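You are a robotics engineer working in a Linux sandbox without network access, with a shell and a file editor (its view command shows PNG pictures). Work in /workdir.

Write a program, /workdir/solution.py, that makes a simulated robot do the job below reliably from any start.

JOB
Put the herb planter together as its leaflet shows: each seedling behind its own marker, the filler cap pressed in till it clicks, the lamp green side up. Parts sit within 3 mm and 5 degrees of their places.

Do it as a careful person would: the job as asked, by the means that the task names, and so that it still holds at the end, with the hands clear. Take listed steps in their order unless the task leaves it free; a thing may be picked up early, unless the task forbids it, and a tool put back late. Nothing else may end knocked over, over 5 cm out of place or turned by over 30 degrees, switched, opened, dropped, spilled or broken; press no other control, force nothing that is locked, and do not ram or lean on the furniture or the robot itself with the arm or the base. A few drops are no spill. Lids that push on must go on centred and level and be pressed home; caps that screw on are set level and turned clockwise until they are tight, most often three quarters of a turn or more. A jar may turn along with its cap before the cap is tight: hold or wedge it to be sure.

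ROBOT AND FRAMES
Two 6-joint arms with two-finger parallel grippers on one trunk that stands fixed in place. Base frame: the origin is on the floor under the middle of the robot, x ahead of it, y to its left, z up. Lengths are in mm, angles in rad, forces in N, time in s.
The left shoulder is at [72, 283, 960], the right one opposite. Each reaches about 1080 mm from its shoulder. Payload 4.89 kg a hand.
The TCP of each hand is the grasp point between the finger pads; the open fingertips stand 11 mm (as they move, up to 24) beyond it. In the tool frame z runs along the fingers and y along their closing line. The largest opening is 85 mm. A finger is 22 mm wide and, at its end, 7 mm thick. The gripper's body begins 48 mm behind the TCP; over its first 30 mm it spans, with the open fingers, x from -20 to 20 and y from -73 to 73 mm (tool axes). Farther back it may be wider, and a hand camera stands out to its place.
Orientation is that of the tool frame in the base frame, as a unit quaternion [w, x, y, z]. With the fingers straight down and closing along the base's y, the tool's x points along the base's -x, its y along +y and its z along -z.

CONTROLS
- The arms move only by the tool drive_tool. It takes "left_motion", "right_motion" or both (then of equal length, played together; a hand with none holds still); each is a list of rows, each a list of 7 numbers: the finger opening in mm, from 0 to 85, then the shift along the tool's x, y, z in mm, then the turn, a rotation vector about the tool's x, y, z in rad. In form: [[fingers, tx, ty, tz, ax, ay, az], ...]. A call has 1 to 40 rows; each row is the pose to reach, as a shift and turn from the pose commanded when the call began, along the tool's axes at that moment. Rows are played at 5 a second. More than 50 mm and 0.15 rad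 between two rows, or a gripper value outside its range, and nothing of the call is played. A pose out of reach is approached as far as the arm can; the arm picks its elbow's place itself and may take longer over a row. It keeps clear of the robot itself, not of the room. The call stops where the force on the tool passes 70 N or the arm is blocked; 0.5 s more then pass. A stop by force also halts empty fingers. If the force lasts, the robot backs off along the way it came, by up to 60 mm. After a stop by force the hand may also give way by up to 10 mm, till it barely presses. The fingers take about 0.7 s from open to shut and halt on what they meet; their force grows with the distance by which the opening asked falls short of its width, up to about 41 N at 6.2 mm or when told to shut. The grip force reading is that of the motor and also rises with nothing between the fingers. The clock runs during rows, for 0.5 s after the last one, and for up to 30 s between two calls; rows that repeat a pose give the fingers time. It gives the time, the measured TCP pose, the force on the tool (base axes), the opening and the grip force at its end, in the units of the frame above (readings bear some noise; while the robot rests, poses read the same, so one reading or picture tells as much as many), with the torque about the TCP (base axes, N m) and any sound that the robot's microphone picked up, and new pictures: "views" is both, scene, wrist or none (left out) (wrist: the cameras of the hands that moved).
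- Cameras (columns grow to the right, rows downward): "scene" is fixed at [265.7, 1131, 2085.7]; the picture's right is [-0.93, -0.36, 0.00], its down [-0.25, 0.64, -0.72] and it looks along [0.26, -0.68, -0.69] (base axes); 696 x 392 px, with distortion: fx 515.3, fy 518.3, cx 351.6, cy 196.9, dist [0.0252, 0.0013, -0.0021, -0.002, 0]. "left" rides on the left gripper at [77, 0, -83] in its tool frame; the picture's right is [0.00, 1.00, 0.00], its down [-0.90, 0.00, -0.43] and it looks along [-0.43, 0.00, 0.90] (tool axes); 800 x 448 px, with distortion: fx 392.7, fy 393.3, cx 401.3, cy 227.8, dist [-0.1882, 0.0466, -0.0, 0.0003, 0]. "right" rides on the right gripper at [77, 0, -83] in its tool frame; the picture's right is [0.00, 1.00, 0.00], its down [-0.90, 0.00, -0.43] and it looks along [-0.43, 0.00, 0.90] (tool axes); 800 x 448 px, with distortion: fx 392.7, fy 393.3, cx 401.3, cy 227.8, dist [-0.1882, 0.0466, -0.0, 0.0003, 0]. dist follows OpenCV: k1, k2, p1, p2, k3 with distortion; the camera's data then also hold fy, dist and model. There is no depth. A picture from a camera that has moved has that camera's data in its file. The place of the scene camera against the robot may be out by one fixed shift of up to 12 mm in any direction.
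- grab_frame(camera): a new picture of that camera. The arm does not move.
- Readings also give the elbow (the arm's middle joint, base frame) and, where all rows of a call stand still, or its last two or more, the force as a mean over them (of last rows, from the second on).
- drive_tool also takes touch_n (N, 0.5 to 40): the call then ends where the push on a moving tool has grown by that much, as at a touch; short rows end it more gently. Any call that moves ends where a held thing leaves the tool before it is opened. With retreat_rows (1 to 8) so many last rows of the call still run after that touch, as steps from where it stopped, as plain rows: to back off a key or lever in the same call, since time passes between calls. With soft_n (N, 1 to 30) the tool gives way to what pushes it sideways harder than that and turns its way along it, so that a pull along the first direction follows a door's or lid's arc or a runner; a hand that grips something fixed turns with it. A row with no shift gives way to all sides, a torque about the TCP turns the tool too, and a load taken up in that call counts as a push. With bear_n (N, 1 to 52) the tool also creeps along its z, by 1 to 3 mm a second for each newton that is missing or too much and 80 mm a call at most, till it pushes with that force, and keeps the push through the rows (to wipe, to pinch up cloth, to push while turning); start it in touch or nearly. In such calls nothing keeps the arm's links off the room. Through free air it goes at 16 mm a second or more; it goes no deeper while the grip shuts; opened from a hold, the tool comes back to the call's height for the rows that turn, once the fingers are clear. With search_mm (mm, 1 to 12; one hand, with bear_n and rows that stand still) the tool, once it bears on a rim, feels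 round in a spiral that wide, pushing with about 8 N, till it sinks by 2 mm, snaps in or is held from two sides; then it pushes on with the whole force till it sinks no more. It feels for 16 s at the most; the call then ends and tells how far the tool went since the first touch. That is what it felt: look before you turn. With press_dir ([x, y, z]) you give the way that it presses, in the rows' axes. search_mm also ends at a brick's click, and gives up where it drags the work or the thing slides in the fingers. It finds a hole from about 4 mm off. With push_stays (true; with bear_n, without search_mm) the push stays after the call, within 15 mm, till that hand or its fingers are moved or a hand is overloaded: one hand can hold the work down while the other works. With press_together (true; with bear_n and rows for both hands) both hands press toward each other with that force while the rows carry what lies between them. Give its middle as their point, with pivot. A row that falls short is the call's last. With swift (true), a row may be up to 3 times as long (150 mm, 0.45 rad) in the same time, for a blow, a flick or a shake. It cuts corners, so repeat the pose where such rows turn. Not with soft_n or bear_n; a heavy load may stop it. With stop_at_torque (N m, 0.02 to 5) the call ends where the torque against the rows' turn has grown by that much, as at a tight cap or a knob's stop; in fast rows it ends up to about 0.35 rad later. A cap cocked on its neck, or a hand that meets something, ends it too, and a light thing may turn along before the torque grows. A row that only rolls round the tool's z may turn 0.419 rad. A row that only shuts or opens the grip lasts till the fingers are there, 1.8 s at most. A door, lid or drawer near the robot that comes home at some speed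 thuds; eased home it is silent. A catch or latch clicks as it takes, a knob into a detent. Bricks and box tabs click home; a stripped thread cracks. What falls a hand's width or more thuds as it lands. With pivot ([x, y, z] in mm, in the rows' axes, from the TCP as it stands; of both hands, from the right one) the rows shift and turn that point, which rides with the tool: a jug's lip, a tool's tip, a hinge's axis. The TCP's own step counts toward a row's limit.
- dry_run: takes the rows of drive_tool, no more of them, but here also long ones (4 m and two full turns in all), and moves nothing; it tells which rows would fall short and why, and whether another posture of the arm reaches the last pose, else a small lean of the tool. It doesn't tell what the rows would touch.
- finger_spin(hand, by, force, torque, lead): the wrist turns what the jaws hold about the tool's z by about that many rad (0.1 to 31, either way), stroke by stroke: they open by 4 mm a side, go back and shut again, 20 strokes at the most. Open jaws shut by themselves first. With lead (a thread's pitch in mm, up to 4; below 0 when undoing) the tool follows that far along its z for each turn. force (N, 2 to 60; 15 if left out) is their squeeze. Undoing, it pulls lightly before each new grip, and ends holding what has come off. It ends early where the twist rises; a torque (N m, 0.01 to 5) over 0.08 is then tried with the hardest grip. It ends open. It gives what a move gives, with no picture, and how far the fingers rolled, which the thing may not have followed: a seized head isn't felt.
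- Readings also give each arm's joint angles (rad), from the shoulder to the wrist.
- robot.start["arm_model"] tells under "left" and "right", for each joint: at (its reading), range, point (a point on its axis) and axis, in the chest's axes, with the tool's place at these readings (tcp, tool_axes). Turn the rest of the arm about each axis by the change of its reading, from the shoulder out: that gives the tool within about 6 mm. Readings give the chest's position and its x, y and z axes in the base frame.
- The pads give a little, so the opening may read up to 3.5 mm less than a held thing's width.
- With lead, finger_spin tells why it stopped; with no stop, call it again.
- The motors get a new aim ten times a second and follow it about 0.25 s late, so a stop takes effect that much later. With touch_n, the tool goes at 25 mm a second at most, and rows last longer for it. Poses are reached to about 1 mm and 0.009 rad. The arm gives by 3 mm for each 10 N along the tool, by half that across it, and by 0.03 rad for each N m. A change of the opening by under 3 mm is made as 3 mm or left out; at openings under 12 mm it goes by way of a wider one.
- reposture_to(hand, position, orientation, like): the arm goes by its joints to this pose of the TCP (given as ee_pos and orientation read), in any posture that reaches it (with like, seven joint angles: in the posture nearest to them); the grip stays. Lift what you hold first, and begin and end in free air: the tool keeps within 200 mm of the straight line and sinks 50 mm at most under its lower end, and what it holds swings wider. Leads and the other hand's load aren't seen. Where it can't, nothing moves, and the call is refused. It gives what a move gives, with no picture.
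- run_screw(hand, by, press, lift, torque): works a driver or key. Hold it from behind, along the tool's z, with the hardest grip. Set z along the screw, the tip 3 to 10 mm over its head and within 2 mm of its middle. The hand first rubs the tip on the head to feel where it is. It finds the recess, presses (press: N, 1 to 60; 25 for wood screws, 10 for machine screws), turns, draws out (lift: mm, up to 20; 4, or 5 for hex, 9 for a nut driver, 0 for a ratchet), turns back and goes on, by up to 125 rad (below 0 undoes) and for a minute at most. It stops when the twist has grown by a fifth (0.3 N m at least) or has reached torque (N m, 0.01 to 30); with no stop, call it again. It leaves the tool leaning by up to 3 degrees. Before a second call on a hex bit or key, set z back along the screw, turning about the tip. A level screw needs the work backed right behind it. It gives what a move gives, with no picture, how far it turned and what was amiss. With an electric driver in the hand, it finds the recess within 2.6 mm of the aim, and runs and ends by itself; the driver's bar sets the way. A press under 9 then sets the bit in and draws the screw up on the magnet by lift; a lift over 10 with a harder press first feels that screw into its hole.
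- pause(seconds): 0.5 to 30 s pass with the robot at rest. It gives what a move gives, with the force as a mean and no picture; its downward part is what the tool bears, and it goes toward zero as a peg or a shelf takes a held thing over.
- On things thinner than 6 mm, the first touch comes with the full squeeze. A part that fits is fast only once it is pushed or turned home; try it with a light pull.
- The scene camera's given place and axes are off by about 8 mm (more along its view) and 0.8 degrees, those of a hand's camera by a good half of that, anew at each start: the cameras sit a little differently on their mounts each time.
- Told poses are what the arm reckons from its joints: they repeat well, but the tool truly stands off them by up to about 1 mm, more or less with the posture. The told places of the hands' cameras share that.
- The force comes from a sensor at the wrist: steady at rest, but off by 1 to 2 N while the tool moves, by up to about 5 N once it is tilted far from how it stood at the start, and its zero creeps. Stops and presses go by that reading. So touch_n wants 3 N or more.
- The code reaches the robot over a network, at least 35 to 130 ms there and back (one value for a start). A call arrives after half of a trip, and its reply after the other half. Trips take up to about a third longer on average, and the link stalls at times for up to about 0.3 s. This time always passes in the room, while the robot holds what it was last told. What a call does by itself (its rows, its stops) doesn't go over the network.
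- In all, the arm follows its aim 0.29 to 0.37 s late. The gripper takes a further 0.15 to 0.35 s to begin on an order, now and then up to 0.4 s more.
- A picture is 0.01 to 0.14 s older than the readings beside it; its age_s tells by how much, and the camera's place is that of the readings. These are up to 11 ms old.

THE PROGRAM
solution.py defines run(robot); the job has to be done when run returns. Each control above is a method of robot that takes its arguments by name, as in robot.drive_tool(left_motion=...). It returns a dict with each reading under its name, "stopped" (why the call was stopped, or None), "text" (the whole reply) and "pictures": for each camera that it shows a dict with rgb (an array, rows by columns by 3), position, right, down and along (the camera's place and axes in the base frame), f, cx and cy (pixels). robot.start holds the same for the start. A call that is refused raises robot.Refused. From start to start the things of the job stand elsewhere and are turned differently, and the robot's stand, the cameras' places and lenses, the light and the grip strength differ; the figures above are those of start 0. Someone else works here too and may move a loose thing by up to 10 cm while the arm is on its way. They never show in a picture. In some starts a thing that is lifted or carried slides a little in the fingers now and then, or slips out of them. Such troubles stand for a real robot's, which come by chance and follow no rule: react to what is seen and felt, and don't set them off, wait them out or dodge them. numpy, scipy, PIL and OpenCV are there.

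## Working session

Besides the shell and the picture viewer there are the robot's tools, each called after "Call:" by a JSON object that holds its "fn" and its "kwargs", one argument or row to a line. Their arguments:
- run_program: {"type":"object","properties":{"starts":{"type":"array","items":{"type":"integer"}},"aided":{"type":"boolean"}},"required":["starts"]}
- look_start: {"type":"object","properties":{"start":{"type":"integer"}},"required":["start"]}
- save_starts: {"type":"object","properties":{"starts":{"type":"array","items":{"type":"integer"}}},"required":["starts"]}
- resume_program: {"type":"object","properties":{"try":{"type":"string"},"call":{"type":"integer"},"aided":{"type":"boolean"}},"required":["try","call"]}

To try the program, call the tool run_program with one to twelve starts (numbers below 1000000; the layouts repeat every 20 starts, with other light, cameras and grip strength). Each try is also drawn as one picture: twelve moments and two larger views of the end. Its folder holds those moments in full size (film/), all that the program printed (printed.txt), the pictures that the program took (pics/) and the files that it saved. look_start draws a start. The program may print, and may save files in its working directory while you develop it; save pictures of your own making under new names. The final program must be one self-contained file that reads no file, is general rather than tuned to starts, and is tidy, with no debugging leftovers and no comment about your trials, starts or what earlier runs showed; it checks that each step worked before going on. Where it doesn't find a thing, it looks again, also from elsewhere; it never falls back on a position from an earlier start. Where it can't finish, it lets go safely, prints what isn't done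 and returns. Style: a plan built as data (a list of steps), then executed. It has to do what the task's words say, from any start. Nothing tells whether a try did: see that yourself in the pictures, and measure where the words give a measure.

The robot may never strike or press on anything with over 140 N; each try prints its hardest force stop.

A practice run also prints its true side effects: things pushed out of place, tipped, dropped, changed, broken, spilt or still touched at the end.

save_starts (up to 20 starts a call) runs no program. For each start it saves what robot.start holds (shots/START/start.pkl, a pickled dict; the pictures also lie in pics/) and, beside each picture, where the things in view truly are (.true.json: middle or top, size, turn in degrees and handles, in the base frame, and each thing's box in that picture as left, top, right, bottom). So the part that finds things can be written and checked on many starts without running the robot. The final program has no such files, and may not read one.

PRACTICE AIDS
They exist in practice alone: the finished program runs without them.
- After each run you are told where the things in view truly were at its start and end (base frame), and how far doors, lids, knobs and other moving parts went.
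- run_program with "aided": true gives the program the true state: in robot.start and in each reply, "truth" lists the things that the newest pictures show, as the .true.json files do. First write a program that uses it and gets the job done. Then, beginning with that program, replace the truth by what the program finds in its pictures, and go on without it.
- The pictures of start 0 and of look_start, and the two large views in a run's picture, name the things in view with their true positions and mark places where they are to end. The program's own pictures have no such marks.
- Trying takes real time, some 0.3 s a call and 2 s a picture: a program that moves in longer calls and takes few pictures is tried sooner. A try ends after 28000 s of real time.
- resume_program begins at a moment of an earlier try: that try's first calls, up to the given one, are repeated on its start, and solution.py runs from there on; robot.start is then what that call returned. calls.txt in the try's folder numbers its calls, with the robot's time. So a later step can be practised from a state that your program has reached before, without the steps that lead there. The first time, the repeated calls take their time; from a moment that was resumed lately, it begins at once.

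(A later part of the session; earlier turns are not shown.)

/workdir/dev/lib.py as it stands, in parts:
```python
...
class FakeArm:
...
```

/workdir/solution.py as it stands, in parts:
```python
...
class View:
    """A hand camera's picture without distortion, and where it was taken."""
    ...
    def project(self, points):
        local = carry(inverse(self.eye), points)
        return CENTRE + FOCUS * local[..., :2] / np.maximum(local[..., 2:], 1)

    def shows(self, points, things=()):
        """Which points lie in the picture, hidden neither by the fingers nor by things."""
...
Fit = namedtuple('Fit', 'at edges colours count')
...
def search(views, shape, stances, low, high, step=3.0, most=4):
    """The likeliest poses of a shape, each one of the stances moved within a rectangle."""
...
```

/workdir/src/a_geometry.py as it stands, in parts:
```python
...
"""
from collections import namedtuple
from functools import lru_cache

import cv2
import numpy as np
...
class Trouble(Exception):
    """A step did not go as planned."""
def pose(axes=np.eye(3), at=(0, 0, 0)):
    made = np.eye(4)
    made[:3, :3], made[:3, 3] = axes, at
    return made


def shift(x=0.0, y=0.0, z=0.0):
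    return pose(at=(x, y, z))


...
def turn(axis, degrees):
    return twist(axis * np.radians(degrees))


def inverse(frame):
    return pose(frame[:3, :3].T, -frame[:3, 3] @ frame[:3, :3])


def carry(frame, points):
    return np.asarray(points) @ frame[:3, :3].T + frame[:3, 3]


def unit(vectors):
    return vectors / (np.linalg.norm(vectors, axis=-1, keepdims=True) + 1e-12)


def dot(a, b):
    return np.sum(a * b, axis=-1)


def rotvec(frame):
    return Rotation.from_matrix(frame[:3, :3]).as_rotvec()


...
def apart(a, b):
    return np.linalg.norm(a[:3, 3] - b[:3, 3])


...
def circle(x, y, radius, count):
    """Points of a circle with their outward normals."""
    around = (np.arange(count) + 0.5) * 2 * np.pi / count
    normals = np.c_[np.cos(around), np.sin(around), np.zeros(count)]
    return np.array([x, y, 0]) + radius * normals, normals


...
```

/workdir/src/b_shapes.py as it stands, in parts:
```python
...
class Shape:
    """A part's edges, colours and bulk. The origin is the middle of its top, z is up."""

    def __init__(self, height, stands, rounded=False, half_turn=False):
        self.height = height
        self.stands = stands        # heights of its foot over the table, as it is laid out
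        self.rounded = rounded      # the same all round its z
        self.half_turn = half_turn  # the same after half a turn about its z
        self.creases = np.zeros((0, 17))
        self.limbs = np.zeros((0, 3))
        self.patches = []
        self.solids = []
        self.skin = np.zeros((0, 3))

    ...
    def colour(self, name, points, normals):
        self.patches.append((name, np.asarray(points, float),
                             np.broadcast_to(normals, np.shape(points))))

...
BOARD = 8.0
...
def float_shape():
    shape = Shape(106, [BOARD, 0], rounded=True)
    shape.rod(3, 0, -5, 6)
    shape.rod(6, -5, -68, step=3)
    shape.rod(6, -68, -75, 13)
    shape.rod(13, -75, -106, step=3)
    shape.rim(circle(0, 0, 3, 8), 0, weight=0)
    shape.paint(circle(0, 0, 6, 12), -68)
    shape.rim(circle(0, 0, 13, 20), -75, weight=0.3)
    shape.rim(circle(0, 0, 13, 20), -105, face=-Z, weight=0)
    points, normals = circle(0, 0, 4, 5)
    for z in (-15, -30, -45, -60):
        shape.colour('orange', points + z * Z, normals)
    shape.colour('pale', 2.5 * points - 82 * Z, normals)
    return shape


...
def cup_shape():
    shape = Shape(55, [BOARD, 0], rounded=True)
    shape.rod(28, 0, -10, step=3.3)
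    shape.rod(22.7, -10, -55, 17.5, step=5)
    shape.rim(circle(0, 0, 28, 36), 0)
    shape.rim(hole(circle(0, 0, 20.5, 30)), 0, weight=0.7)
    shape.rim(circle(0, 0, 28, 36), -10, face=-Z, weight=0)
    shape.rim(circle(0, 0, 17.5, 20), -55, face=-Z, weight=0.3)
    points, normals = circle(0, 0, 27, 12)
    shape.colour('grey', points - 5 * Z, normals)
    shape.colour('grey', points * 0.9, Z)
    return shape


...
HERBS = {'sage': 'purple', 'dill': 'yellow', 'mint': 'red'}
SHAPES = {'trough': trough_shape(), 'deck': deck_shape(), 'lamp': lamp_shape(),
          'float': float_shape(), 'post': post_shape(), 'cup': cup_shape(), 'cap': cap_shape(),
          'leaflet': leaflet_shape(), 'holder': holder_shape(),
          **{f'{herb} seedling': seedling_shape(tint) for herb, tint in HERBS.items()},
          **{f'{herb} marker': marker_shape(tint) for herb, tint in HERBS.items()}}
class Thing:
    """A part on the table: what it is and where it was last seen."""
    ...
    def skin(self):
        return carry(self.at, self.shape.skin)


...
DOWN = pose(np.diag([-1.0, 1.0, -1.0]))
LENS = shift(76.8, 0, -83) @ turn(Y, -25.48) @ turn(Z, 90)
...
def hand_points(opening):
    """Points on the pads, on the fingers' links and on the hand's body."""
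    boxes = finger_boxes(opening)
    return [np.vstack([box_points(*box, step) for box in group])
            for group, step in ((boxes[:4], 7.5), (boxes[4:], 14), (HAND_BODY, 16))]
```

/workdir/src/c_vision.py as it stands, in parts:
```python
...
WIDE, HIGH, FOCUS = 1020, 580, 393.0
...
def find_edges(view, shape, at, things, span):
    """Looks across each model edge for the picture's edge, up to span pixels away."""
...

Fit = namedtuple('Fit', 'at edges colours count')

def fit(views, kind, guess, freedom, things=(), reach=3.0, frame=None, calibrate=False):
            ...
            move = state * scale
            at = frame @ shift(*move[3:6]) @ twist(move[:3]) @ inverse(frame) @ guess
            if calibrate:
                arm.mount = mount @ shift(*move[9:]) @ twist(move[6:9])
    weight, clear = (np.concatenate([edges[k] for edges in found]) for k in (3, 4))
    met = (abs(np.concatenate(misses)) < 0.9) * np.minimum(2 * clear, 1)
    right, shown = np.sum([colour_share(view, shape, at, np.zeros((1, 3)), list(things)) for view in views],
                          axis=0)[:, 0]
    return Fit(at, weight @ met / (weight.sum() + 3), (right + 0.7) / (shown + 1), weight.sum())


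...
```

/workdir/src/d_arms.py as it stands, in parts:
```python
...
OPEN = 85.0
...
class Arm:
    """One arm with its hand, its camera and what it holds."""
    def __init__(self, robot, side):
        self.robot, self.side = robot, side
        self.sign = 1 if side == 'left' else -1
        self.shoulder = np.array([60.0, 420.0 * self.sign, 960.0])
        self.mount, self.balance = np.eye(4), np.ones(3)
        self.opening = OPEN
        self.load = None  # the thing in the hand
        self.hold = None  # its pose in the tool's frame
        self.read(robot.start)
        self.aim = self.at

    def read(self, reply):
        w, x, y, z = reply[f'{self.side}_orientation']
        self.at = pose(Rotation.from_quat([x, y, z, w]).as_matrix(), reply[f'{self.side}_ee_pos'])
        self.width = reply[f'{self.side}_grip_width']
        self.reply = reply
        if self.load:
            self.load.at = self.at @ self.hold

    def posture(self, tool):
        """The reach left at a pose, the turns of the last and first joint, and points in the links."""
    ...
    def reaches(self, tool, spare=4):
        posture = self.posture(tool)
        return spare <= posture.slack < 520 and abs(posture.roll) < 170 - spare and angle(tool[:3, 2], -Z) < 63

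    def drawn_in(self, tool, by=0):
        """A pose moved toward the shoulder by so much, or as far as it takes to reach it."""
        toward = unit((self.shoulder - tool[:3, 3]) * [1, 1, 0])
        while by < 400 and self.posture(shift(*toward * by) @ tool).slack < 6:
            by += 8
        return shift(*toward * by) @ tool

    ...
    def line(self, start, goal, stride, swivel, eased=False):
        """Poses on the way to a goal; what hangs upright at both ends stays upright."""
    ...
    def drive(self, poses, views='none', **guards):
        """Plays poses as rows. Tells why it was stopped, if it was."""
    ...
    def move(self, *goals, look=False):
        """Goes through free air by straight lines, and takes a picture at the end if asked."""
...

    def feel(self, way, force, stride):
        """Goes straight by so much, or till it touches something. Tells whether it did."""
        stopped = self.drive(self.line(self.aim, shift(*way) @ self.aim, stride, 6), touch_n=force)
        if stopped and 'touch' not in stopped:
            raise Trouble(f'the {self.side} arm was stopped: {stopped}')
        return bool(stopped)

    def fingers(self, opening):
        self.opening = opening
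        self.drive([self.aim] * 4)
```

Call:
{"fn": "run_program", "kwargs": {
  "starts": [3],
  "aided": true
}}

```text
start 3: the program ran to its end; ended at 51 s after 49 calls; force stops 0; side effects: none; picture: runs/008_start3/film.png
truly, at the start (base frame, mm): planter trough middle [790.0, 100.0, 787.0], turned -90.0 degrees; water-level float middle [820.0, -320.0, 811.0], turned -90.0 degrees; planter deck middle [790.0, -155.0, 772.0], turned 0.0 degrees; net cup middle [675.0, 380.0, 785.0], turned -90.0 degrees; sage seedling middle [675.0, 305.0, 814.0], turned -90.0 degrees; sage marker middle [675.0, 460.0, 785.0], turned -90.0 degrees; net cup middle [750.0, 380.0, 785.0], turned -90.0 degrees; dill seedling middle [750.0, 305.0, 812.0], turned -90.0 degrees; dill marker middle [750.0, 460.0, 785.0], turned -90.0 degrees; net cup middle [1029.0, 410.0, 777.0], turned 11.0 degrees; mint seedling middle [825.0, 305.0, 810.0], turned -90.0 degrees; mint marker middle [825.0, 460.0, 785.0], turned -90.0 degrees; lamp post middle [665.0, -320.0, 857.0], turned -90.0 degrees; lamp post middle [735.0, -320.0, 857.0], turned -90.0 degrees; grow lamp middle [790.0, -267.0, 778.0], turned 0.0 degrees; filler cap middle [905.0, -317.0, 767.0], turned 0.0 degrees
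truly, at the end (base frame, mm): planter trough middle [790.0, 100.0, 787.0], turned -90.0 degrees; water-level float middle [820.0, -320.0, 811.0], turned -90.0 degrees; planter deck middle [790.0, -155.0, 772.0], turned 0.0 degrees; net cup middle [675.0, 380.0, 785.0], turned -90.0 degrees; sage seedling middle [675.0, 305.0, 814.0], turned -90.0 degrees; sage marker middle [675.0, 460.0, 785.0], turned -90.0 degrees; net cup middle [750.0, 380.0, 785.0], turned -90.0 degrees; dill seedling middle [750.0, 305.0, 812.0], turned -90.0 degrees; dill marker middle [750.0, 460.0, 785.0], turned -90.0 degrees; net cup middle [1029.0, 410.0, 777.0], turned 11.0 degrees; mint seedling middle [825.0, 305.0, 810.0], turned -90.0 degrees; mint marker middle [825.0, 460.0, 785.0], turned -90.0 degrees; lamp post middle [665.0, -320.0, 857.0], turned -90.0 degrees; lamp post middle [735.0, -320.0, 857.0], turned -90.0 degrees; grow lamp middle [790.0, -267.0, 778.0], turned 0.0 degrees; filler cap middle [905.0, -317.0, 767.0], turned 0.0 degrees
m [0.  0.6 0. ] seen-aim [-0.07  0.42  0.1 ] [ 0.02  0.   -0.  ]
[0.3, 0, 0]    aim [1.2 0.  0. ] read-aim [-0.3  0.5  0.1] seen-aim [-0.36  0.41  0.12] [ 0.03  0.   -0.  ]
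[-1.2, 0, 0]   aim [-0.  0.  0.] read-aim [ 0.1 -0.1  0.1] seen-aim [-0.05 -0.08  0.15] [ 0.02 -0.01 -0.01]
[0, 0.3, 0]    aim [-0.   0.3  0. ] read-aim [ 0.1 -0.4  0.1] seen-aim [-0.04 -0.34  0.13] [ 0.01 -0.   -0.01]
[0, 0.3, 0]    aim [-0.   0.6 -0. ] read-aim [ 0.1 -0.7  0.1] seen-aim [-0.04 -0.65  0.13] [ 0.01  0.   -0.01]
[0, -0.6, 0]   aim [-0.  0. -0.] read-aim [ 0.1 -0.1  0.1] seen-aim [-0.04 -0.04  0.13] [ 0.02  0.   -0.  ]
[0, 0, 20]     aim [-0.  0. 20.] read-aim [ 0.1 -0.  -0.1] seen-aim [-0.11 -0.16 -0.28] [ 0.07 -0.01 -0.01]
[0, 0, -20]    aim [-0.  0.  0.] read-aim [ 0.1  0.1 -0.2] seen-aim [-0.09  0.04 -0.13] [ 0.02  0.01 -0.01]
[0, 0, 20]     aim [-0.  0. 20.] read-aim [ 0.1 -0.   0. ] seen-aim [-0.1 -0.2 -0.3] [ 0.06 -0.02 -0.01]
[0.3, 0, -20]  aim [0.3 0.  0. ] read-aim [-0.3 -0.  -0.5] seen-aim [-0.38 -0.06 -0.16] [ 0.03  0.   -0.01]
[0, 0, -20]    aim [  0.3   0.  -20. ] read-aim [ 0.   0.1 -0.2] seen-aim [-0.19  0.02  0.11] [ 0.05  0.02 -0.01]
[0, 0, 20]     aim [ 0.3  0.  -0. ] read-aim [-0.2 -0.1 -0.3] seen-aim [-0.38 -0.12 -0.15] [ 0.04  0.01 -0.01]
[5, 0, 0]      aim [ 5.3  0.  -0. ] read-aim [-0.3  0.1 -0.1] seen-aim [-0.54 -0.   -0.1 ] [ 0.03  0.02 -0.  ]
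[-5, 0, 0]     aim [ 0.3  0.  -0. ] read-aim [-0.  -0.  -0.1] seen-aim [-0.06 -0.06 -0.07] [ 0.01 -0.01 -0.01]
[0, 5, 0]      aim [ 0.3  5.  -0. ] read-aim [ 0.4 -0.3  0. ] seen-aim [ 0.01 -0.34 -0.05] [ 0.02  0.   -0.  ]
[0, -5, 0]     aim [ 0.3  0.  -0. ] read-aim [0.3 0.3 0. ] seen-aim [0.11 0.07 0.03] [ 0.04 -0.01 -0.01]
feel           aim [  0.3   0.  -10. ] read-aim [-0.3 -0.5 -0.1] seen-aim [-0.46 -0.21 -0.2 ] [ 0.01  0.03 -0.01]
feel           aim [  0.3   0.  -20. ] read-aim [ 0.2 -0.1  0.1] seen-aim [ 0.1  -0.12  0.22] [ 0.04  0.03 -0.01]
feel           aim [  0.3   0.  -30. ] read-aim [ 0.1 -0.  -0. ] seen-aim [ 0.01 -0.19  0.07] [0.06 0.02 0.  ]
stopped in row 28 (right hand): the force on the tool changed by as much as was asked; the commanded pose now lies on the row's line, as far along as the tool got
time_s: 48.4
left_ee_pos: [520.2, 480.3, 1099.8]
left_orientation: [0.001, 0.001, 1.0, 0.001]
left_contact_force: [0.2, 0.0, -0.1]
left_ft_torque: [0.0, 0.01, 0.0]
left_grip_width: 85.0
left_finger_fo [-0.2, -0.3, 0.3] [640.  -20.  762.6]
[-0.6, -0.4, -0.2] [640.1 -20.  762.6]
[ 0.2  0.1 -0.4]
```

```bash
cd /workdir; python3 - <<'EOF'
p='src/d_arms.py'; s=open(p).read()
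old=s[s.index("    def feel(self"):s.index("    def fingers(self")]
new='''    def feel(self, way, force, stride):
        """Goes straight by so much, or till it touches something. Tells whether it did."""
        start, was = self.aim, self.at[:3, 3]
        stopped = self.drive(self.line(start, shift(*way) @ start, stride, 6), touch_n=force)
        if stopped and 'as was asked' not in stopped:
            raise Trouble(f'the {self.side} arm was stopped: {stopped}')
        if stopped:
            self.aim = shift(*unit(way) * (unit(way) @ (self.at[:3, 3] - was))) @ start
        return bool(stopped)

'''
s=s.replace(old,new); open(p,'w').write(s)
EOF
cat > src/e_bench.py <<'EOF'

# ---------------------------------------------------------------- the table top

TABLE = (590, -640), (1090, 720)  # where parts are looked for
STANDING = (0.5, 0.5, 6, 3, 3, 1.5)  # likely errors of a part at rest, as fit takes them
STEADY = (0.15, 0.15, 0.6, 2, 2, 0.8)  # those of the trough or the deck


def good(found):
    return found.edges > 0.56 and found.colours > 0.55 and found.count > 20


def leaning(target, yaw, tilt, distance):
    """The tool's pose from which its camera looks at a point."""
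    axes = turn(Z, yaw) @ turn(Y, -tilt) @ DOWN
    return shift(*target) @ axes @ pose(LENS[:3, :3]) @ shift(z=-distance) @ inverse(LENS)


class Bench:
    """What is known of the table top, and the ways over it."""

    def __init__(self, robot):
        self.arms = [Arm(robot, side) for side in ('right', 'left')]
        self.things = []
        self.table = 750.0

    def all(self, kind):
        return [thing for thing in self.things if thing.kind == kind]

    def others(self, *left_out):
        return [thing for thing in self.things if thing not in left_out]

    def solid(self, *left_out):
        """The things that can hide others."""
        return [thing for thing in self.others(*left_out) if thing.kind not in ('holder', 'leaflet')]

    def gaps(self, arm, tool, opening, things, load=None, floor=None):
        """The room that a pose leaves to the floor and to each thing, beyond a safe margin."""
        groups = [carry(tool, points) for points in hand_points(round(opening))]
        groups += [arm.posture(tool).bones, np.zeros((0, 3)) if load is None else carry(tool, load)]
        points = np.vstack(groups)
        margins = np.repeat([1, 3, 6, 64, 2], [len(group) for group in groups])
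        floor = self.table + BOARD if floor is None else floor
        return np.array([(points[:, 2] - margins).min() - floor]
                        + [(thing.distance(points, margins + 20) - margins).min() for thing in things])

    def route(self, arm, goal):
        """Corners of a way to a pose that keeps the arm and its load clear of everything."""
        load = carry(arm.hold, arm.load.shape.skin) if arm.load else None
        things = self.others(arm.load)

        def room(tool):
            return self.gaps(arm, tool, arm.opening, things, load)

        ends = [(end, room(end)) for end in (arm.aim, goal)]

        def clear(tool, margin):
            needed = np.min([gaps - 2 + 0.2 * apart(tool, end) for end, gaps in ends], axis=0)
            return arm.reaches(tool, 1) and (room(tool) >= np.minimum(needed, margin)).all()

        top = max(arm.aim[2, 3], goal[2, 3])
        for margin in (18, 6):
            for rise, back in sorted(product((0, 30, 70, 120, 170, 230), (0, 90, 200)), key=sum):
                corners = [arm.drawn_in(shift(z=top + rise - end[2, 3]) @ end, back) for end, _ in ends] + [goal]
                legs = [leg for leg in zip([arm.aim] + corners, corners) if not np.allclose(*leg, atol=1e-3)]
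                if all(clear(tool, margin) for leg in legs for tool in arm.line(*leg, 22, 9)):
                    return [end for _, end in legs]
        raise Trouble(f'no clear way for the {arm.side} arm')

    def park(self, arm):
        rest = shift(500, 500 * arm.sign, 1100) @ DOWN
        if apart(arm.aim, rest) > 10:
            arm.move(*self.route(arm, rest))

    def go(self, arm, goal, look=False):
        """Takes an arm to a pose, with the other one out of its way."""
        for other in self.arms:
            if other is not arm:
                self.park(other)
        return arm.move(*self.route(arm, goal), look=look)

    def look_over(self, arm, target, yaw, tilt):
        """A picture of a point, from above the tallest part."""
        for distance in range(280, 520, 10):
            tool = leaning(target, yaw, tilt, distance)
            if carry(tool, np.vstack(hand_points(OPEN)))[:, 2].min() > self.table + 235:
                break
        return self.go(arm, arm.drawn_in(tool), look=True)

    # ------------------------------------------------------------ finding things

    def stances(self, kind, step):
        """Rounds of poses to search for: square to the table, then turned any way."""
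        shape = SHAPES[kind]
        stride = min(15, np.degrees(1.6 * step / shape.skin[:, 0].max()))
        whole = 180 if shape.half_turn else 360
        square = [side + off for side in range(0, whole, 90) for off in stride * np.arange(-2, 3)]
        for yaws in [[0]] if shape.rounded else [square, np.arange(0, whole, stride)]:
            yield [shift(z=self.table + foot + shape.height) @ turn(Z, yaw) for foot in shape.stands for yaw in yaws]

    def fallen(self, kind):
        """Poses of a part that lies on its side."""
        shape = SHAPES[kind]
        for floor in (self.table, self.table + BOARD):
            lying = turn(Y, shape.lies)
            lying = shift(z=floor - carry(lying, shape.skin)[:, 2].min()) @ lying
            yield from (turn(Z, yaw) @ lying for yaw in range(0, 360, 15))

    def spot(self, kind, views, stances, region, step=3.0, slack=1.0):
        """The clear sightings of a kind that aren't known things, the best first."""
        sightings = []
        for guess in search(views, SHAPES[kind], stances, *region, step, most=8):
            found = fit(views, kind, guess, np.multiply(STANDING, slack), self.solid(), reach=1.5 * step * slack)
            middle = Thing(kind, found.at).middle
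            if good(found) and all(np.linalg.norm(middle - thing.middle) > 20 for thing in self.all(kind)):
                sightings.append(found)
        return sorted(sightings, key=lambda found: -found.edges)

    def gather(self, kind, count, views, region, slack=1.0):
        """Adds things of a kind that the pictures show, till there are so many."""
        shape = SHAPES[kind]
        step = 6.0 if shape.skin[:, 0].max() > 100 else 3.0
        for stances in [*self.stances(kind, step), list(self.fallen(kind)) if shape.lies else []]:
            if len(self.all(kind)) < count:
                for found in self.spot(kind, views, stances, region, step, slack):
                    new = Thing(kind, found.at)
                    if len(self.all(kind)) < count and all(
                            np.linalg.norm(new.middle - thing.middle) > 20 for thing in self.all(kind)):
                        self.things.append(new)
        return len(self.all(kind)) >= count

    def calibrate(self, arm, thing, views):
        """Finds how the camera sits on the hand, and its colour cast, from all round a big part."""
        facing = arm.posture(leaning(thing.at[:3, 3], 0, 0, 300)).pan
        views = views + [self.look_over(arm, thing.at[:3, 3], facing + yaw, tilt)
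                         for yaw, tilt in ((0, 30), (-75, 15), (0, 0), (75, 15))]
        found = Fit(thing.at, 0, 0, 0)
        for reach in (12, 3):
            found = fit(views, thing.kind, found.at, (1, 1, 3, 8, 8, 8), self.solid(thing), reach, calibrate=True)
        if found.edges < 0.7:
            raise Trouble(f'the pictures of the {thing.kind} disagree')
        thing.at = found.at
        self.table = found.at[2, 3] - thing.shape.height - thing.shape.stands[0]
        return views

    def balance(self, arm, views):
        """Sets a camera's colours so that the trough is white."""
        trough = self.all('trough')[0]
        points = carry(trough.at, trough.shape.patches[0][1])
        pixels = np.vstack([view.project(points[view.shows(points)]) for view in views]).astype(int)
        seen = np.vstack([view.smooth[tuple(view.project(points[view.shows(points)]).astype(int).T[::-1])]
                          for view in views])
        arm.balance = 1 / np.median(seen / seen.mean(axis=1, keepdims=True), axis=0)
        for view in views:
            view.cache.clear()

    def survey(self, wanted):
        """Calibrates both cameras and finds every part."""
        for arm in self.arms:
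            arm.move(shift(z=max(0, 1080 - arm.aim[2, 3])) @ arm.aim)
        pictures = {}
        for arm, gauge in zip(self.arms, ('deck', 'trough')):
            views = [self.look_over(arm, (780, y * arm.sign, self.table + 40), 0, 20) for y in (460, 240, 20)]
            for kind in ('trough', 'deck'):
                if not self.gather(kind, 1, views, TABLE, slack=2.5):
                    raise Trouble(f'the {kind} is not to be seen')
            pictures[arm] = self.calibrate(arm, self.all(gauge)[0], views)
            self.balance(arm, pictures[arm])
        for kind, count in wanted.items():
            for arm in self.arms[::1 if kind in ('float', 'cap', 'post', 'lamp') else -1]:
                self.gather(kind, count, pictures[arm], TABLE)
EOF
python3 - <<'EOF'
p='/workdir/src/a_geometry.py'; s=open(p).read()
s=s.replace("from functools import lru_cache\n","from functools import lru_cache\nfrom itertools import product\n").replace("from collections import namedtuple","from collections import Counter, namedtuple"); open(p,'w').write(s)
p='/workdir/src/b_shapes.py'; s=open(p).read()
s=s.replace("def __init__(self, height, stands, rounded=False, half_turn=False):","def __init__(self, height, stands, lies=None, rounded=False, half_turn=False):")
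s=s.replace("        self.rounded = rounded ","        self.lies = lies            # how far its z leans when it lies on its side\n        self.rounded = rounded ")
s=s.replace("Shape(55, [BOARD, 0], rounded","Shape(55, [BOARD, 0], 77, rounded")
open(p,'w').write(s)
EOF
cat > dev/hooks.py <<'EOF'

# ======== dev hooks
import pickle, time, zlib
np.set_printoptions(precision=2, suppress=True, linewidth=200)
_trace = open('trace.txt', 'w'); _t0 = time.process_time()
def trace(*a):
    print('%6.1f' % (time.process_time() - _t0), *a, file=_trace); _trace.flush()
_views = []; _state = {'truth': {}, 'calls': 0}
_vi = View.__init__
def _view_init(self, picture, arm):
    _vi(self, picture, arm); self.n = len(_views); _views.append(1)
    rec = dict(picture=picture, side=arm.side, at=arm.at, width=arm.width, mount=arm.mount, balance=arm.balance, truth=_state.get('last'),
               things=[(t.kind, t.at) for t in _state['bench'].things] if 'bench' in _state else [], load=(arm.load.kind, arm.hold) if arm.load else None)
    pickle.dump(rec, open('view%03d.pkl' % self.n, 'wb'))
    trace('view', self.n, arm.side, arm.at[:3, 3], 'call', _state['calls'])
View.__init__ = _view_init
_bi = Bench.__init__
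def _bench_init(self, robot):
    _bi(self, robot); _state['bench'] = self
Bench.__init__ = _bench_init
_fit = fit; _fits = []
def fit(views, kind, guess, freedom, things=(), reach=3.0, frame=None, calibrate=False):
    f = _fit(views, kind, guess, freedom, things, reach, frame, calibrate)
    _fits.append(dict(views=[v.n for v in views], kind=kind, guess=guess, freedom=freedom, things=[(t.kind, t.at) for t in things], reach=reach, frame=frame, at=f.at, mount=views[0].arm.mount))
    if good(f) or len(views) < 3:
        trace('  fit#%d' % (len(_fits) - 1), kind, [v.n for v in views], f.at[:3, 3], 'd', f.at[:3, 3] - guess[:3, 3], np.degrees(rotvec(f.at @ inverse(guess))), 'e%.2f c%.2f n%d' % (f.edges, f.colours, f.count))
    return f
class _Spy:
    def __init__(self, robot): self._r = robot; self.start = robot.start; self.Refused = robot.Refused
    def __getattr__(self, name):
        f = getattr(self._r, name)
        def call(**kw):
            o = f(**kw); _state['calls'] += 1
            if 'truth' in o: _state['last'] = o['truth']
            extra = {k: v for k, v in o.items() if not k.startswith(('left_', 'right_', 'chest')) and k not in ('pictures', 'truth', 'text', 'time_s') and 'joints allow' not in k and v is not None}
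            opts = {k: v for k, v in kw.items() if 'motion' not in k and k != 'views'}
            side = 'left' if 'left_motion' in kw else 'right'
            if name == 'drive_tool' and (extra or opts or np.allclose(np.array(kw[side + '_motion'])[:, 1:], 0, atol=1e-6)):
                trace('  call', _state['calls'], side, opts, o[side + '_ee_pos'], 'F', o[side + '_contact_force'], 'w', kw[side + '_motion'][0][0], o[side + '_grip_width'], o[side + '_finger_force'], {k: str(v)[:150] for k, v in extra.items()} or '')
            return o
        return call
_run = run
def run(robot):
    try:
        _run(_Spy(robot))
    finally:
        trace('end')
        pickle.dump(_fits, open('fits.pkl', 'wb'))
EOF
cat > dev/e10.py <<'EOF'
def run(robot):
    b=Bench(robot)
    wanted={'leaflet':0,'lamp':1,'post':2,'float':1,'cap':1,'cup':3,**{f'{h} {w}':1 for h in HERBS for w in ('seedling','marker')}}
    b.survey(wanted)
    print('missing',[k for k,n in wanted.items() if len(b.all(k))<n],'table',b.table)
    for t in b.things: trace(t.kind,t.middle,t.at[:3,2])
EOF
cat src/*.py dev/e10.py dev/hooks.py > solution.py; cat runs/008_start3/calls.txt | head -5; ls runs/008_start3
```

```text
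1 1.9 s drive_tool
2 5.6 s drive_tool
3 5.9 s grab_frame
4 7.1 s drive_tool
5 7.2 s grab_frame
calls.txt
film
film.png
pics
printed.txt
solution.py
```

Call:
{"fn": "run_program", "kwargs": {
  "starts": [0],
  "aided": true
}}

```text
start 0: the program crashed; ended at 14 s after 6 calls; force stops 0; side effects: none; picture: runs/009_start0/film.png
truly, at the start (base frame, mm): planter trough middle [790.0, 0.0, 787.0], turned -90.0 degrees; water-level float middle [820.0, -420.0, 811.0], turned -90.0 degrees; planter deck middle [790.0, -255.0, 772.0], turned 0.0 degrees; net cup middle [675.0, 280.0, 785.0], turned -90.0 degrees; sage seedling middle [675.0, 205.0, 814.0], turned -90.0 degrees; sage marker middle [675.0, 360.0, 785.0], turned -90.0 degrees; net cup middle [750.0, 280.0, 785.0], turned -90.0 degrees; dill seedling middle [750.0, 205.0, 812.0], turned -90.0 degrees; dill marker middle [750.0, 360.0, 785.0], turned -90.0 degrees; net cup middle [940.0, 277.0, 773.0], turned 71.0 degrees; mint seedling middle [825.0, 205.0, 810.0], turned -90.0 degrees; mint marker middle [825.0, 360.0, 785.0], turned -90.0 degrees; lamp post middle [665.0, -420.0, 857.0], turned -90.0 degrees; lamp post middle [735.0, -420.0, 857.0], turned -90.0 degrees; grow lamp middle [790.0, -367.0, 778.0], turned 0.0 degrees; filler cap middle [905.0, -417.0, 767.0], turned 0.0 degrees
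truly, at the end (base frame, mm): planter trough middle [790.0, 0.0, 787.0], turned -90.0 degrees; water-level float middle [820.0, -420.0, 811.0], turned -90.0 degrees; planter deck middle [790.0, -255.0, 772.0], turned 0.0 degrees; net cup middle [675.0, 280.0, 785.0], turned -90.0 degrees; sage seedling middle [675.0, 205.0, 814.0], turned -90.0 degrees; sage marker middle [675.0, 360.0, 785.0], turned -90.0 degrees; net cup middle [750.0, 280.0, 785.0], turned -90.0 degrees; dill seedling middle [750.0, 205.0, 812.0], turned -90.0 degrees; dill marker middle [750.0, 360.0, 785.0], turned -90.0 degrees; net cup middle [940.0, 277.0, 773.0], turned 71.0 degrees; mint seedling middle [825.0, 205.0, 810.0], turned -90.0 degrees; mint marker middle [825.0, 360.0, 785.0], turned -90.0 degrees; lamp post middle [665.0, -420.0, 857.0], turned -90.0 degrees; lamp post middle [735.0, -420.0, 857.0], turned -90.0 degrees; grow lamp middle [790.0, -367.0, 778.0], turned 0.0 degrees; filler cap middle [905.0, -417.0, 767.0], turned 0.0 degrees
Traceback (most recent call last):
  File "solution.py", line 1001, in run
    _run(_Spy(robot))
    ~~~~^^^^^^^^^^^^^
  File "solution.py", line 954, in run
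    b.survey(wanted)
    ~~~~~~~~^^^^^^^^
  File "solution.py", line 945, in survey
    raise Trouble(f'the {kind} is not to be seen')
<run_path>.Trouble: the trough is not to be seen
```

```bash
cd /workdir; cat runs/009_start0/trace.txt; cat >> dev/lib.py <<'EOF'
np.set_printoptions(precision=2,suppress=True,linewidth=200)
def view_of(run,n,mount=None,arms={}):
    r=pickle.load(open(f'/workdir/runs/{run}/view{n:03d}.pkl','rb'))
    a=arms.setdefault((run,r['side']),FakeArm(r['side'])); a.at=r['at']; a.width=r['width']; a.mount=r['mount'] if mount is None else mount; a.balance=r['balance']
    v=View(r['picture'],a); v.rec=r; v.n=n
    return v
def fits_of(run): return pickle.load(open(f'/workdir/runs/{run}/fits.pkl','rb'))
def label(im,t):
    cv2.putText(im,str(t),(6,22),0,0.7,(0,0,0),4); cv2.putText(im,str(t),(6,22),0,0.7,(0,255,255),2); return im
def sheet(ims,cols,path):
    while len(ims)%cols: ims.append(np.zeros_like(ims[0]))
    cv2.imwrite('/workdir/v/'+path,np.vstack([np.hstack(ims[i:i+cols]) for i in range(0,len(ims),cols)]))
EOF
cat > dev/sv.py <<'EOF'
from lib import *
# raw views: run n n n
run=sys.argv[1]; ns=[int(a) for a in sys.argv[2:]]
ims=[label(view_of(run,n).rec['picture']['rgb'][:,:,::-1].copy(),n) for n in ns]
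if len(ims)>6: ims=[cv2.resize(i,None,fx=0.65,fy=0.65,interpolation=cv2.INTER_AREA) for i in ims]
sheet(ims,min(len(ims),2 if len(ims)<=6 else 3),'sv.png')
EOF
cat > dev/sf.py <<'EOF'
from lib import *
# fit overlays: run fit# ...   (crops around the part)
run=sys.argv[1]; F=fits_of(run); ims=[]
for k in [int(a) for a in sys.argv[2:]]:
    f=F[k]
    for n in f['views'][-2:]:
        v=view_of(run,n,f['mount']); sh=SHAPES[f['kind']]
        u=np.clip(v.project(carry(f['at'],sh.skin)),0,[WIDE,HIGH]); c=(u.min(0)+u.max(0))/2; half=max((u.max(0)-u.min(0)).max()/2+12,50); sc=250/half
        M=np.array([[sc,0,250-sc*c[0]],[0,sc,250-sc*c[1]]])
        im=cv2.warpAffine(v.rgb[:,:,::-1],M,(500,500),flags=cv2.INTER_CUBIC)
        p,nr,tg,w,cl=find_edges(v,sh,f['at'],[Thing(f['kind'],f['at'])]+[Thing(*t) for t in f['things']],2.0)
        miss=dot(v.project(p)-tg,nr)*min(1,apart(v.eye,f['at'])/200)
        for q,m,c_ in zip(v.project(p)@M[:,:2].T+M[:,2],miss,cl):
            cv2.circle(im,(int(q[0]*16),int(q[1]*16)),20,(0,255,0) if abs(m)<0.9 and c_>0.25 else (0,0,255),-1,cv2.LINE_AA,4)
        ims.append(label(im,f"#{k} {f['kind']} v{n}"))
sheet(ims,min(len(ims),4 if len(ims)>6 or len(ims)==4 else 3),'sf.png')
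EOF
cd dev; python3 sv.py 009_start0 0 1 2
```

```text
   0.1   call 1 right {} [531.2, -178.2, 1095.7] F [0.1, 0.0, 0.1] w 85.0 85.1 0.1 
   0.2 view 0 right [ 609.6 -460.  1005.3] call 4
   0.2 view 1 right [ 609.6 -239.7 1004.8] call 5
   0.3 view 2 right [ 609.6  -20.1 1004.4] call 6
  22.4 end
```

View /workdir/v/sv.png

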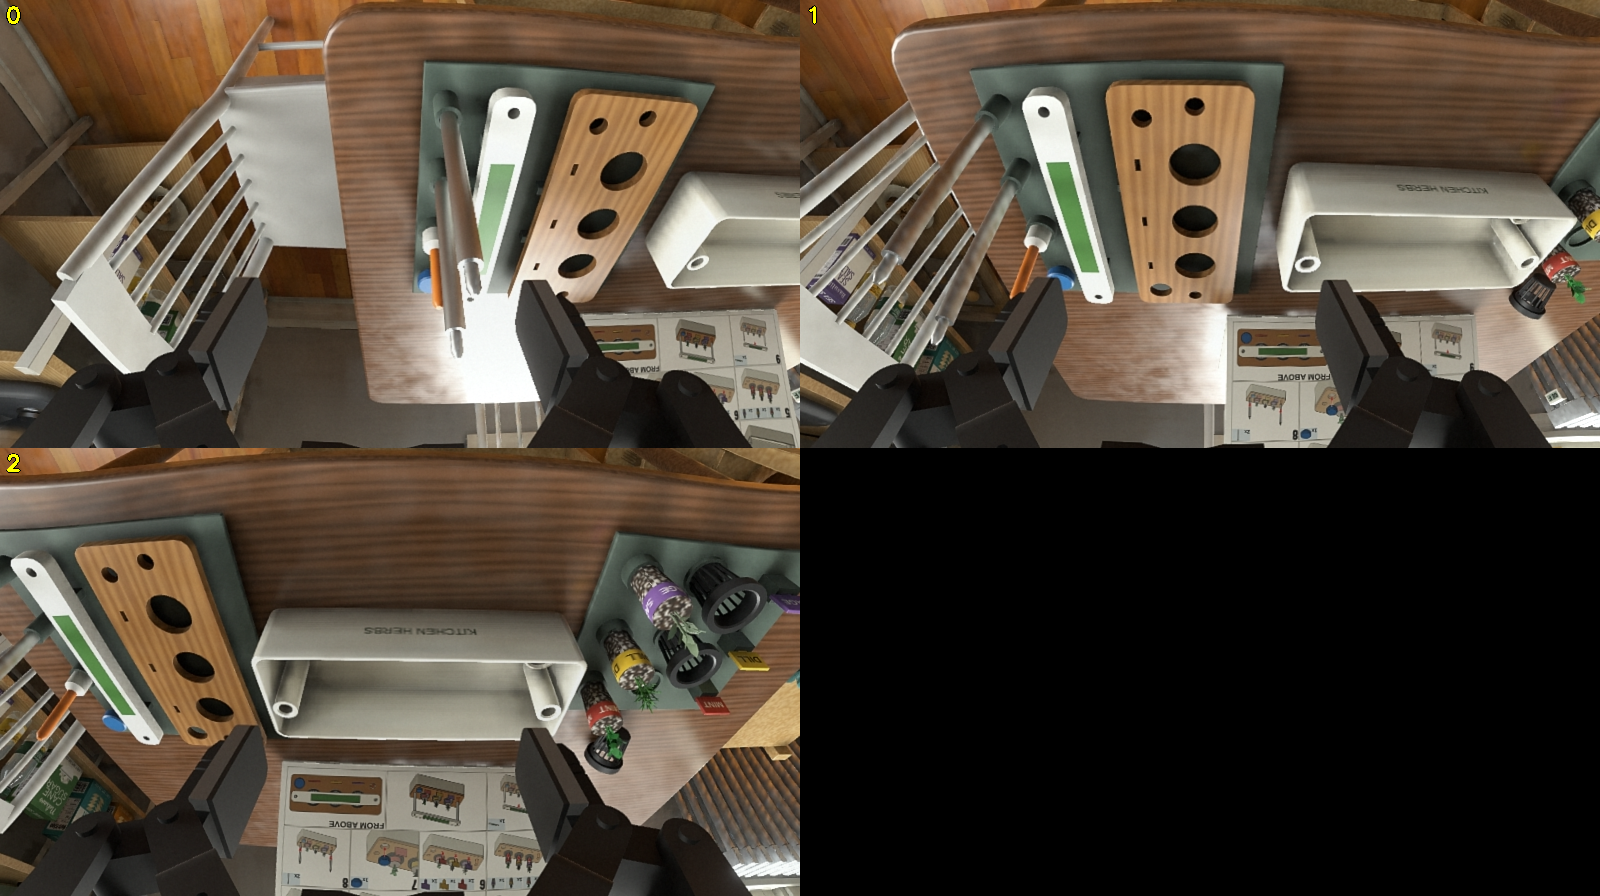

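```bash
cd /workdir; python3 - <<'EOF'
p='src/c_vision.py'; s=open(p).read()
s=s.replace("Fit = namedtuple('Fit', 'at edges colours count')","Fit = namedtuple('Fit', 'at edges colours count mount')")
s=s.replace('''    return Fit(at, weight @ met / (weight.sum() + 3), (right + 0.7) / (shown + 1), weight.sum())
''','''    fitted, arm.mount = arm.mount, mount
    return Fit(at, weight @ met / (weight.sum() + 3), (right + 0.7) / (shown + 1), weight.sum(), fitted)
''')
open(p,'w').write(s)
p='src/b_shapes.py'; s=open(p).read()
s=s.replace('''    points, normals = circle(0, 0, 4, 5)
    for z in range(-25, -180, -30):
        shape.colour('grey', points + z * Z, normals)
''','')
open(p,'w').write(s)
p='src/d_arms.py'; s=open(p).read()
s=s.replace("        self.opening = OPEN\n","        self.calibrated = False\n        self.opening = OPEN\n")
open(p,'w').write(s)
p='src/e_bench.py'; s=open(p).read()
old=s[s.index("    def spot(self"):]
new='''    def spot(self, kind, views, stances, region, step):
        """The clear sightings of a kind, the best first."""
        rough = not views[0].arm.calibrated
        sightings = [fit(views, kind, guess, STANDING, self.solid(), step * (2 if rough else 1.5), calibrate=rough)
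                     for guess in search(views, SHAPES[kind], stances, *region, step, most=8)]
        return sorted(filter(good, sightings), key=lambda found: -found.edges)

    def gather(self, kind, count, views, region=TABLE):
        """Adds things of a kind that the pictures show, till there are so many."""
        shape = SHAPES[kind]
        step = 6.0 if shape.skin[:, 0].max() > 100 else 3.0
        for stances in [*self.stances(kind, step), list(self.fallen(kind)) if shape.lies else []]:
            for found in self.spot(kind, views, stances, region, step) if len(self.all(kind)) < count else ():
                new = Thing(kind, found.at)
                if len(self.all(kind)) < count and all(
                        np.linalg.norm(new.middle - thing.middle) > 20 for thing in self.all(kind)):
                    self.things.append(new)
        return len(self.all(kind)) >= count

    def calibrate(self, arm, thing, views):
        """Finds how the camera sits on the hand, from all round a big part."""
        facing = arm.posture(leaning(thing.at[:3, 3], 0, 0, 300)).pan
        views += [self.look_over(arm, thing.at[:3, 3], facing + yaw, tilt)
                  for yaw, tilt in ((-75, 12), (0, 0), (75, 12))]
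        for reach in (12, 3):
            found = fit(views, thing.kind, thing.at, (1, 1, 3, 8, 8, 8), self.solid(thing), reach, calibrate=True)
            thing.at, arm.mount = found.at, found.mount
        if found.edges < 0.7:
            raise Trouble(f'the pictures of the {thing.kind} disagree')
        arm.calibrated = True
        self.table = found.at[2, 3] - thing.shape.height - thing.shape.stands[0]

    def balance(self, arm, views):
        """Sets a camera's colours so that the trough is white."""
        trough = self.all('trough')[0]
        points = carry(trough.at, trough.shape.patches[0][1])
        seen = np.vstack([view.smooth[tuple(view.project(points[view.shows(points)]).astype(int).T[::-1])]
                          for view in views])
        arm.balance = 1 / np.median(seen / seen.mean(axis=1, keepdims=True), axis=0)
        for view in views:
            view.cache.clear()

    def survey(self, wanted):
        """Calibrates both cameras and finds every part."""
        for arm in self.arms:
            arm.move(shift(z=max(0, 1080 - arm.aim[2, 3])) @ arm.aim)
        pictures = {}
        for arm, gauge in zip(self.arms, ('deck', 'trough')):
            views = [self.look_over(arm, (780, y * arm.sign, self.table + 40), 0, 20) for y in (460, 240, 20)]
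            if not self.gather(gauge, 1, views):
                raise Trouble(f'the {gauge} is not to be seen')
            self.calibrate(arm, self.all(gauge)[0], views)
            if self.gather('trough', 1, views):
                self.balance(arm, views)
            pictures[arm] = views
        for kind, count in wanted.items():
            for arm in self.arms[::1 if kind in ('float', 'cap', 'post', 'lamp') else -1]:
                self.gather(kind, count, pictures[arm])
'''
s=s.replace(old,new); open(p,'w').write(s)
EOF
cat src/*.py dev/e10.py dev/hooks.py > solution.py
```

```text
(no output)
```

Call:
{"fn": "run_program", "kwargs": {
  "starts": [0,12,19],
  "aided": true
}}

```text
start 0: the program ran to its end; ended at 79 s after 16 calls; force stops 0; side effects: none; picture: runs/010_start0/film.png
truly, at the start (base frame, mm): planter trough middle [790.0, 0.0, 787.0], turned -90.0 degrees; water-level float middle [820.0, -420.0, 811.0], turned -90.0 degrees; planter deck middle [790.0, -255.0, 772.0], turned 0.0 degrees; net cup middle [675.0, 280.0, 785.0], turned -90.0 degrees; sage seedling middle [675.0, 205.0, 814.0], turned -90.0 degrees; sage marker middle [675.0, 360.0, 785.0], turned -90.0 degrees; net cup middle [750.0, 280.0, 785.0], turned -90.0 degrees; dill seedling middle [750.0, 205.0, 812.0], turned -90.0 degrees; dill marker middle [750.0, 360.0, 785.0], turned -90.0 degrees; net cup middle [940.0, 277.0, 773.0], turned 71.0 degrees; mint seedling middle [825.0, 205.0, 810.0], turned -90.0 degrees; mint marker middle [825.0, 360.0, 785.0], turned -90.0 degrees; lamp post middle [665.0, -420.0, 857.0], turned -90.0 degrees; lamp post middle [735.0, -420.0, 857.0], turned -90.0 degrees; grow lamp middle [790.0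, -367.0, 778.0], turned 0.0 degrees; filler cap middle [905.0, -417.0, 767.0], turned 0.0 degrees
truly, at the end (base frame, mm): planter trough middle [790.0, 0.0, 787.0], turned -90.0 degrees; water-level float middle [820.0, -420.0, 811.0], turned -90.0 degrees; planter deck middle [790.0, -255.0, 772.0], turned 0.0 degrees; net cup middle [675.0, 280.0, 785.0], turned -90.0 degrees; sage seedling middle [675.0, 205.0, 814.0], turned -90.0 degrees; sage marker middle [675.0, 360.0, 785.0], turned -90.0 degrees; net cup middle [750.0, 280.0, 785.0], turned -90.0 degrees; dill seedling middle [750.0, 205.0, 812.0], turned -90.0 degrees; dill marker middle [750.0, 360.0, 785.0], turned -90.0 degrees; net cup middle [940.0, 277.0, 773.0], turned 71.0 degrees; mint seedling middle [825.0, 205.0, 810.0], turned -90.0 degrees; mint marker middle [825.0, 360.0, 785.0], turned -90.0 degrees; lamp post middle [665.0, -420.0, 857.0], turned -90.0 degrees; lamp post middle [735.0, -420.0, 857.0], turned -90.0 degrees; grow lamp middle [790.0, -367.0, 778.0], turned 0.0 degrees; filler cap middle [905.0, -417.0, 767.0], turned 0.0 degrees
missing [] table 750.3568510018462

start 12: the program ran to its end; ended at 80 s after 16 calls; force stops 0; side effects: none; picture: runs/010_start12/film.png
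truly, at the start (base frame, mm): planter trough middle [790.0, -50.0, 787.0], turned -90.0 degrees; water-level float middle [820.0, -470.0, 811.0], turned -90.0 degrees; planter deck middle [790.0, -305.0, 772.0], turned 0.0 degrees; net cup middle [675.0, 230.0, 785.0], turned -90.0 degrees; sage seedling middle [675.0, 155.0, 814.0], turned -90.0 degrees; sage marker middle [675.0, 310.0, 785.0], turned -90.0 degrees; net cup middle [750.0, 230.0, 785.0], turned -90.0 degrees; dill seedling middle [750.0, 155.0, 812.0], turned -90.0 degrees; dill marker middle [750.0, 310.0, 785.0], turned -90.0 degrees; net cup middle [773.0, 415.0, 777.0], turned 163.0 degrees; mint seedling middle [825.0, 155.0, 810.0], turned -90.0 degrees; mint marker middle [825.0, 310.0, 785.0], turned -90.0 degrees; lamp post middle [665.0, -470.0, 857.0], turned -90.0 degrees; lamp post middle [735.0, -470.0, 857.0], turned -90.0 degrees; grow lamp middle [790.0, -417.0, 778.0], turned 0.0 degrees; filler cap middle [905.0, -467.0, 767.0], turned 0.0 degrees
truly, at the end (base frame, mm): planter trough middle [790.0, -50.0, 787.0], turned -90.0 degrees; water-level float middle [820.0, -470.0, 811.0], turned -90.0 degrees; planter deck middle [790.0, -305.0, 772.0], turned 0.0 degrees; net cup middle [675.0, 230.0, 785.0], turned -90.0 degrees; sage seedling middle [675.0, 155.0, 814.0], turned -90.0 degrees; sage marker middle [675.0, 310.0, 785.0], turned -90.0 degrees; net cup middle [750.0, 230.0, 785.0], turned -90.0 degrees; dill seedling middle [750.0, 155.0, 812.0], turned -90.0 degrees; dill marker middle [750.0, 310.0, 785.0], turned -90.0 degrees; net cup middle [773.0, 415.0, 777.0], turned 163.0 degrees; mint seedling middle [825.0, 155.0, 810.0], turned -90.0 degrees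; mint marker middle [825.0, 310.0, 785.0], turned -90.0 degrees; lamp post middle [665.0, -470.0, 857.0], turned -90.0 degrees; lamp post middle [735.0, -470.0, 857.0], turned -90.0 degrees; grow lamp middle [790.0, -417.0, 778.0], turned 0.0 degrees; filler cap middle [905.0, -467.0, 767.0], turned 0.0 degrees
missing [] table 750.6592439247468

start 19: the program ran to its end; ended at 81 s after 16 calls; force stops 0; side effects: none; picture: runs/010_start19/film.png
truly, at the start (base frame, mm): planter trough middle [790.0, 50.0, 787.0], turned -90.0 degrees; water-level float middle [820.0, -370.0, 811.0], turned -90.0 degrees; planter deck middle [790.0, -205.0, 772.0], turned 0.0 degrees; net cup middle [663.0, 329.0, 785.0], turned -86.0 degrees; sage seedling middle [668.0, 254.0, 814.0], turned -86.0 degrees; sage marker middle [658.0, 409.0, 785.0], turned -86.0 degrees; net cup middle [738.0, 334.0, 785.0], turned -86.0 degrees; dill seedling middle [743.0, 259.0, 812.0], turned -86.0 degrees; dill marker middle [733.0, 413.0, 785.0], turned -86.0 degrees; net cup middle [813.0, 338.0, 785.0], turned -86.0 degrees; mint seedling middle [818.0, 263.0, 810.0], turned -86.0 degrees; mint marker middle [808.0, 418.0, 785.0], turned -86.0 degrees; lamp post middle [665.0, -370.0, 857.0], turned -90.0 degrees; lamp post middle [735.0, -370.0, 857.0], turned -90.0 degrees; grow lamp middle [790.0, -317.0, 778.0], turned 0.0 degrees; filler cap middle [905.0, -367.0, 767.0], turned 0.0 degrees
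truly, at the end (base frame, mm): planter trough middle [790.0, 50.0, 787.0], turned -90.0 degrees; water-level float middle [820.0, -370.0, 811.0], turned -90.0 degrees; planter deck middle [790.0, -205.0, 772.0], turned 0.0 degrees; net cup middle [663.0, 329.0, 785.0], turned -86.0 degrees; sage seedling middle [668.0, 254.0, 814.0], turned -86.0 degrees; sage marker middle [658.0, 409.0, 785.0], turned -86.0 degrees; net cup middle [738.0, 334.0, 785.0], turned -86.0 degrees; dill seedling middle [743.0, 259.0, 812.0], turned -86.0 degrees; dill marker middle [733.0, 413.0, 785.0], turned -86.0 degrees; net cup middle [813.0, 338.0, 785.0], turned -86.0 degrees; mint seedling middle [818.0, 263.0, 810.0], turned -86.0 degrees; mint marker middle [808.0, 418.0, 785.0], turned -86.0 degrees; lamp post middle [665.0, -370.0, 857.0], turned -90.0 degrees; lamp post middle [735.0, -370.0, 857.0], turned -90.0 degrees; grow lamp middle [790.0, -317.0, 778.0], turned 0.0 degrees; filler cap middle [905.0, -367.0, 767.0], turned 0.0 degrees
missing [] table 749.8827502242644
```

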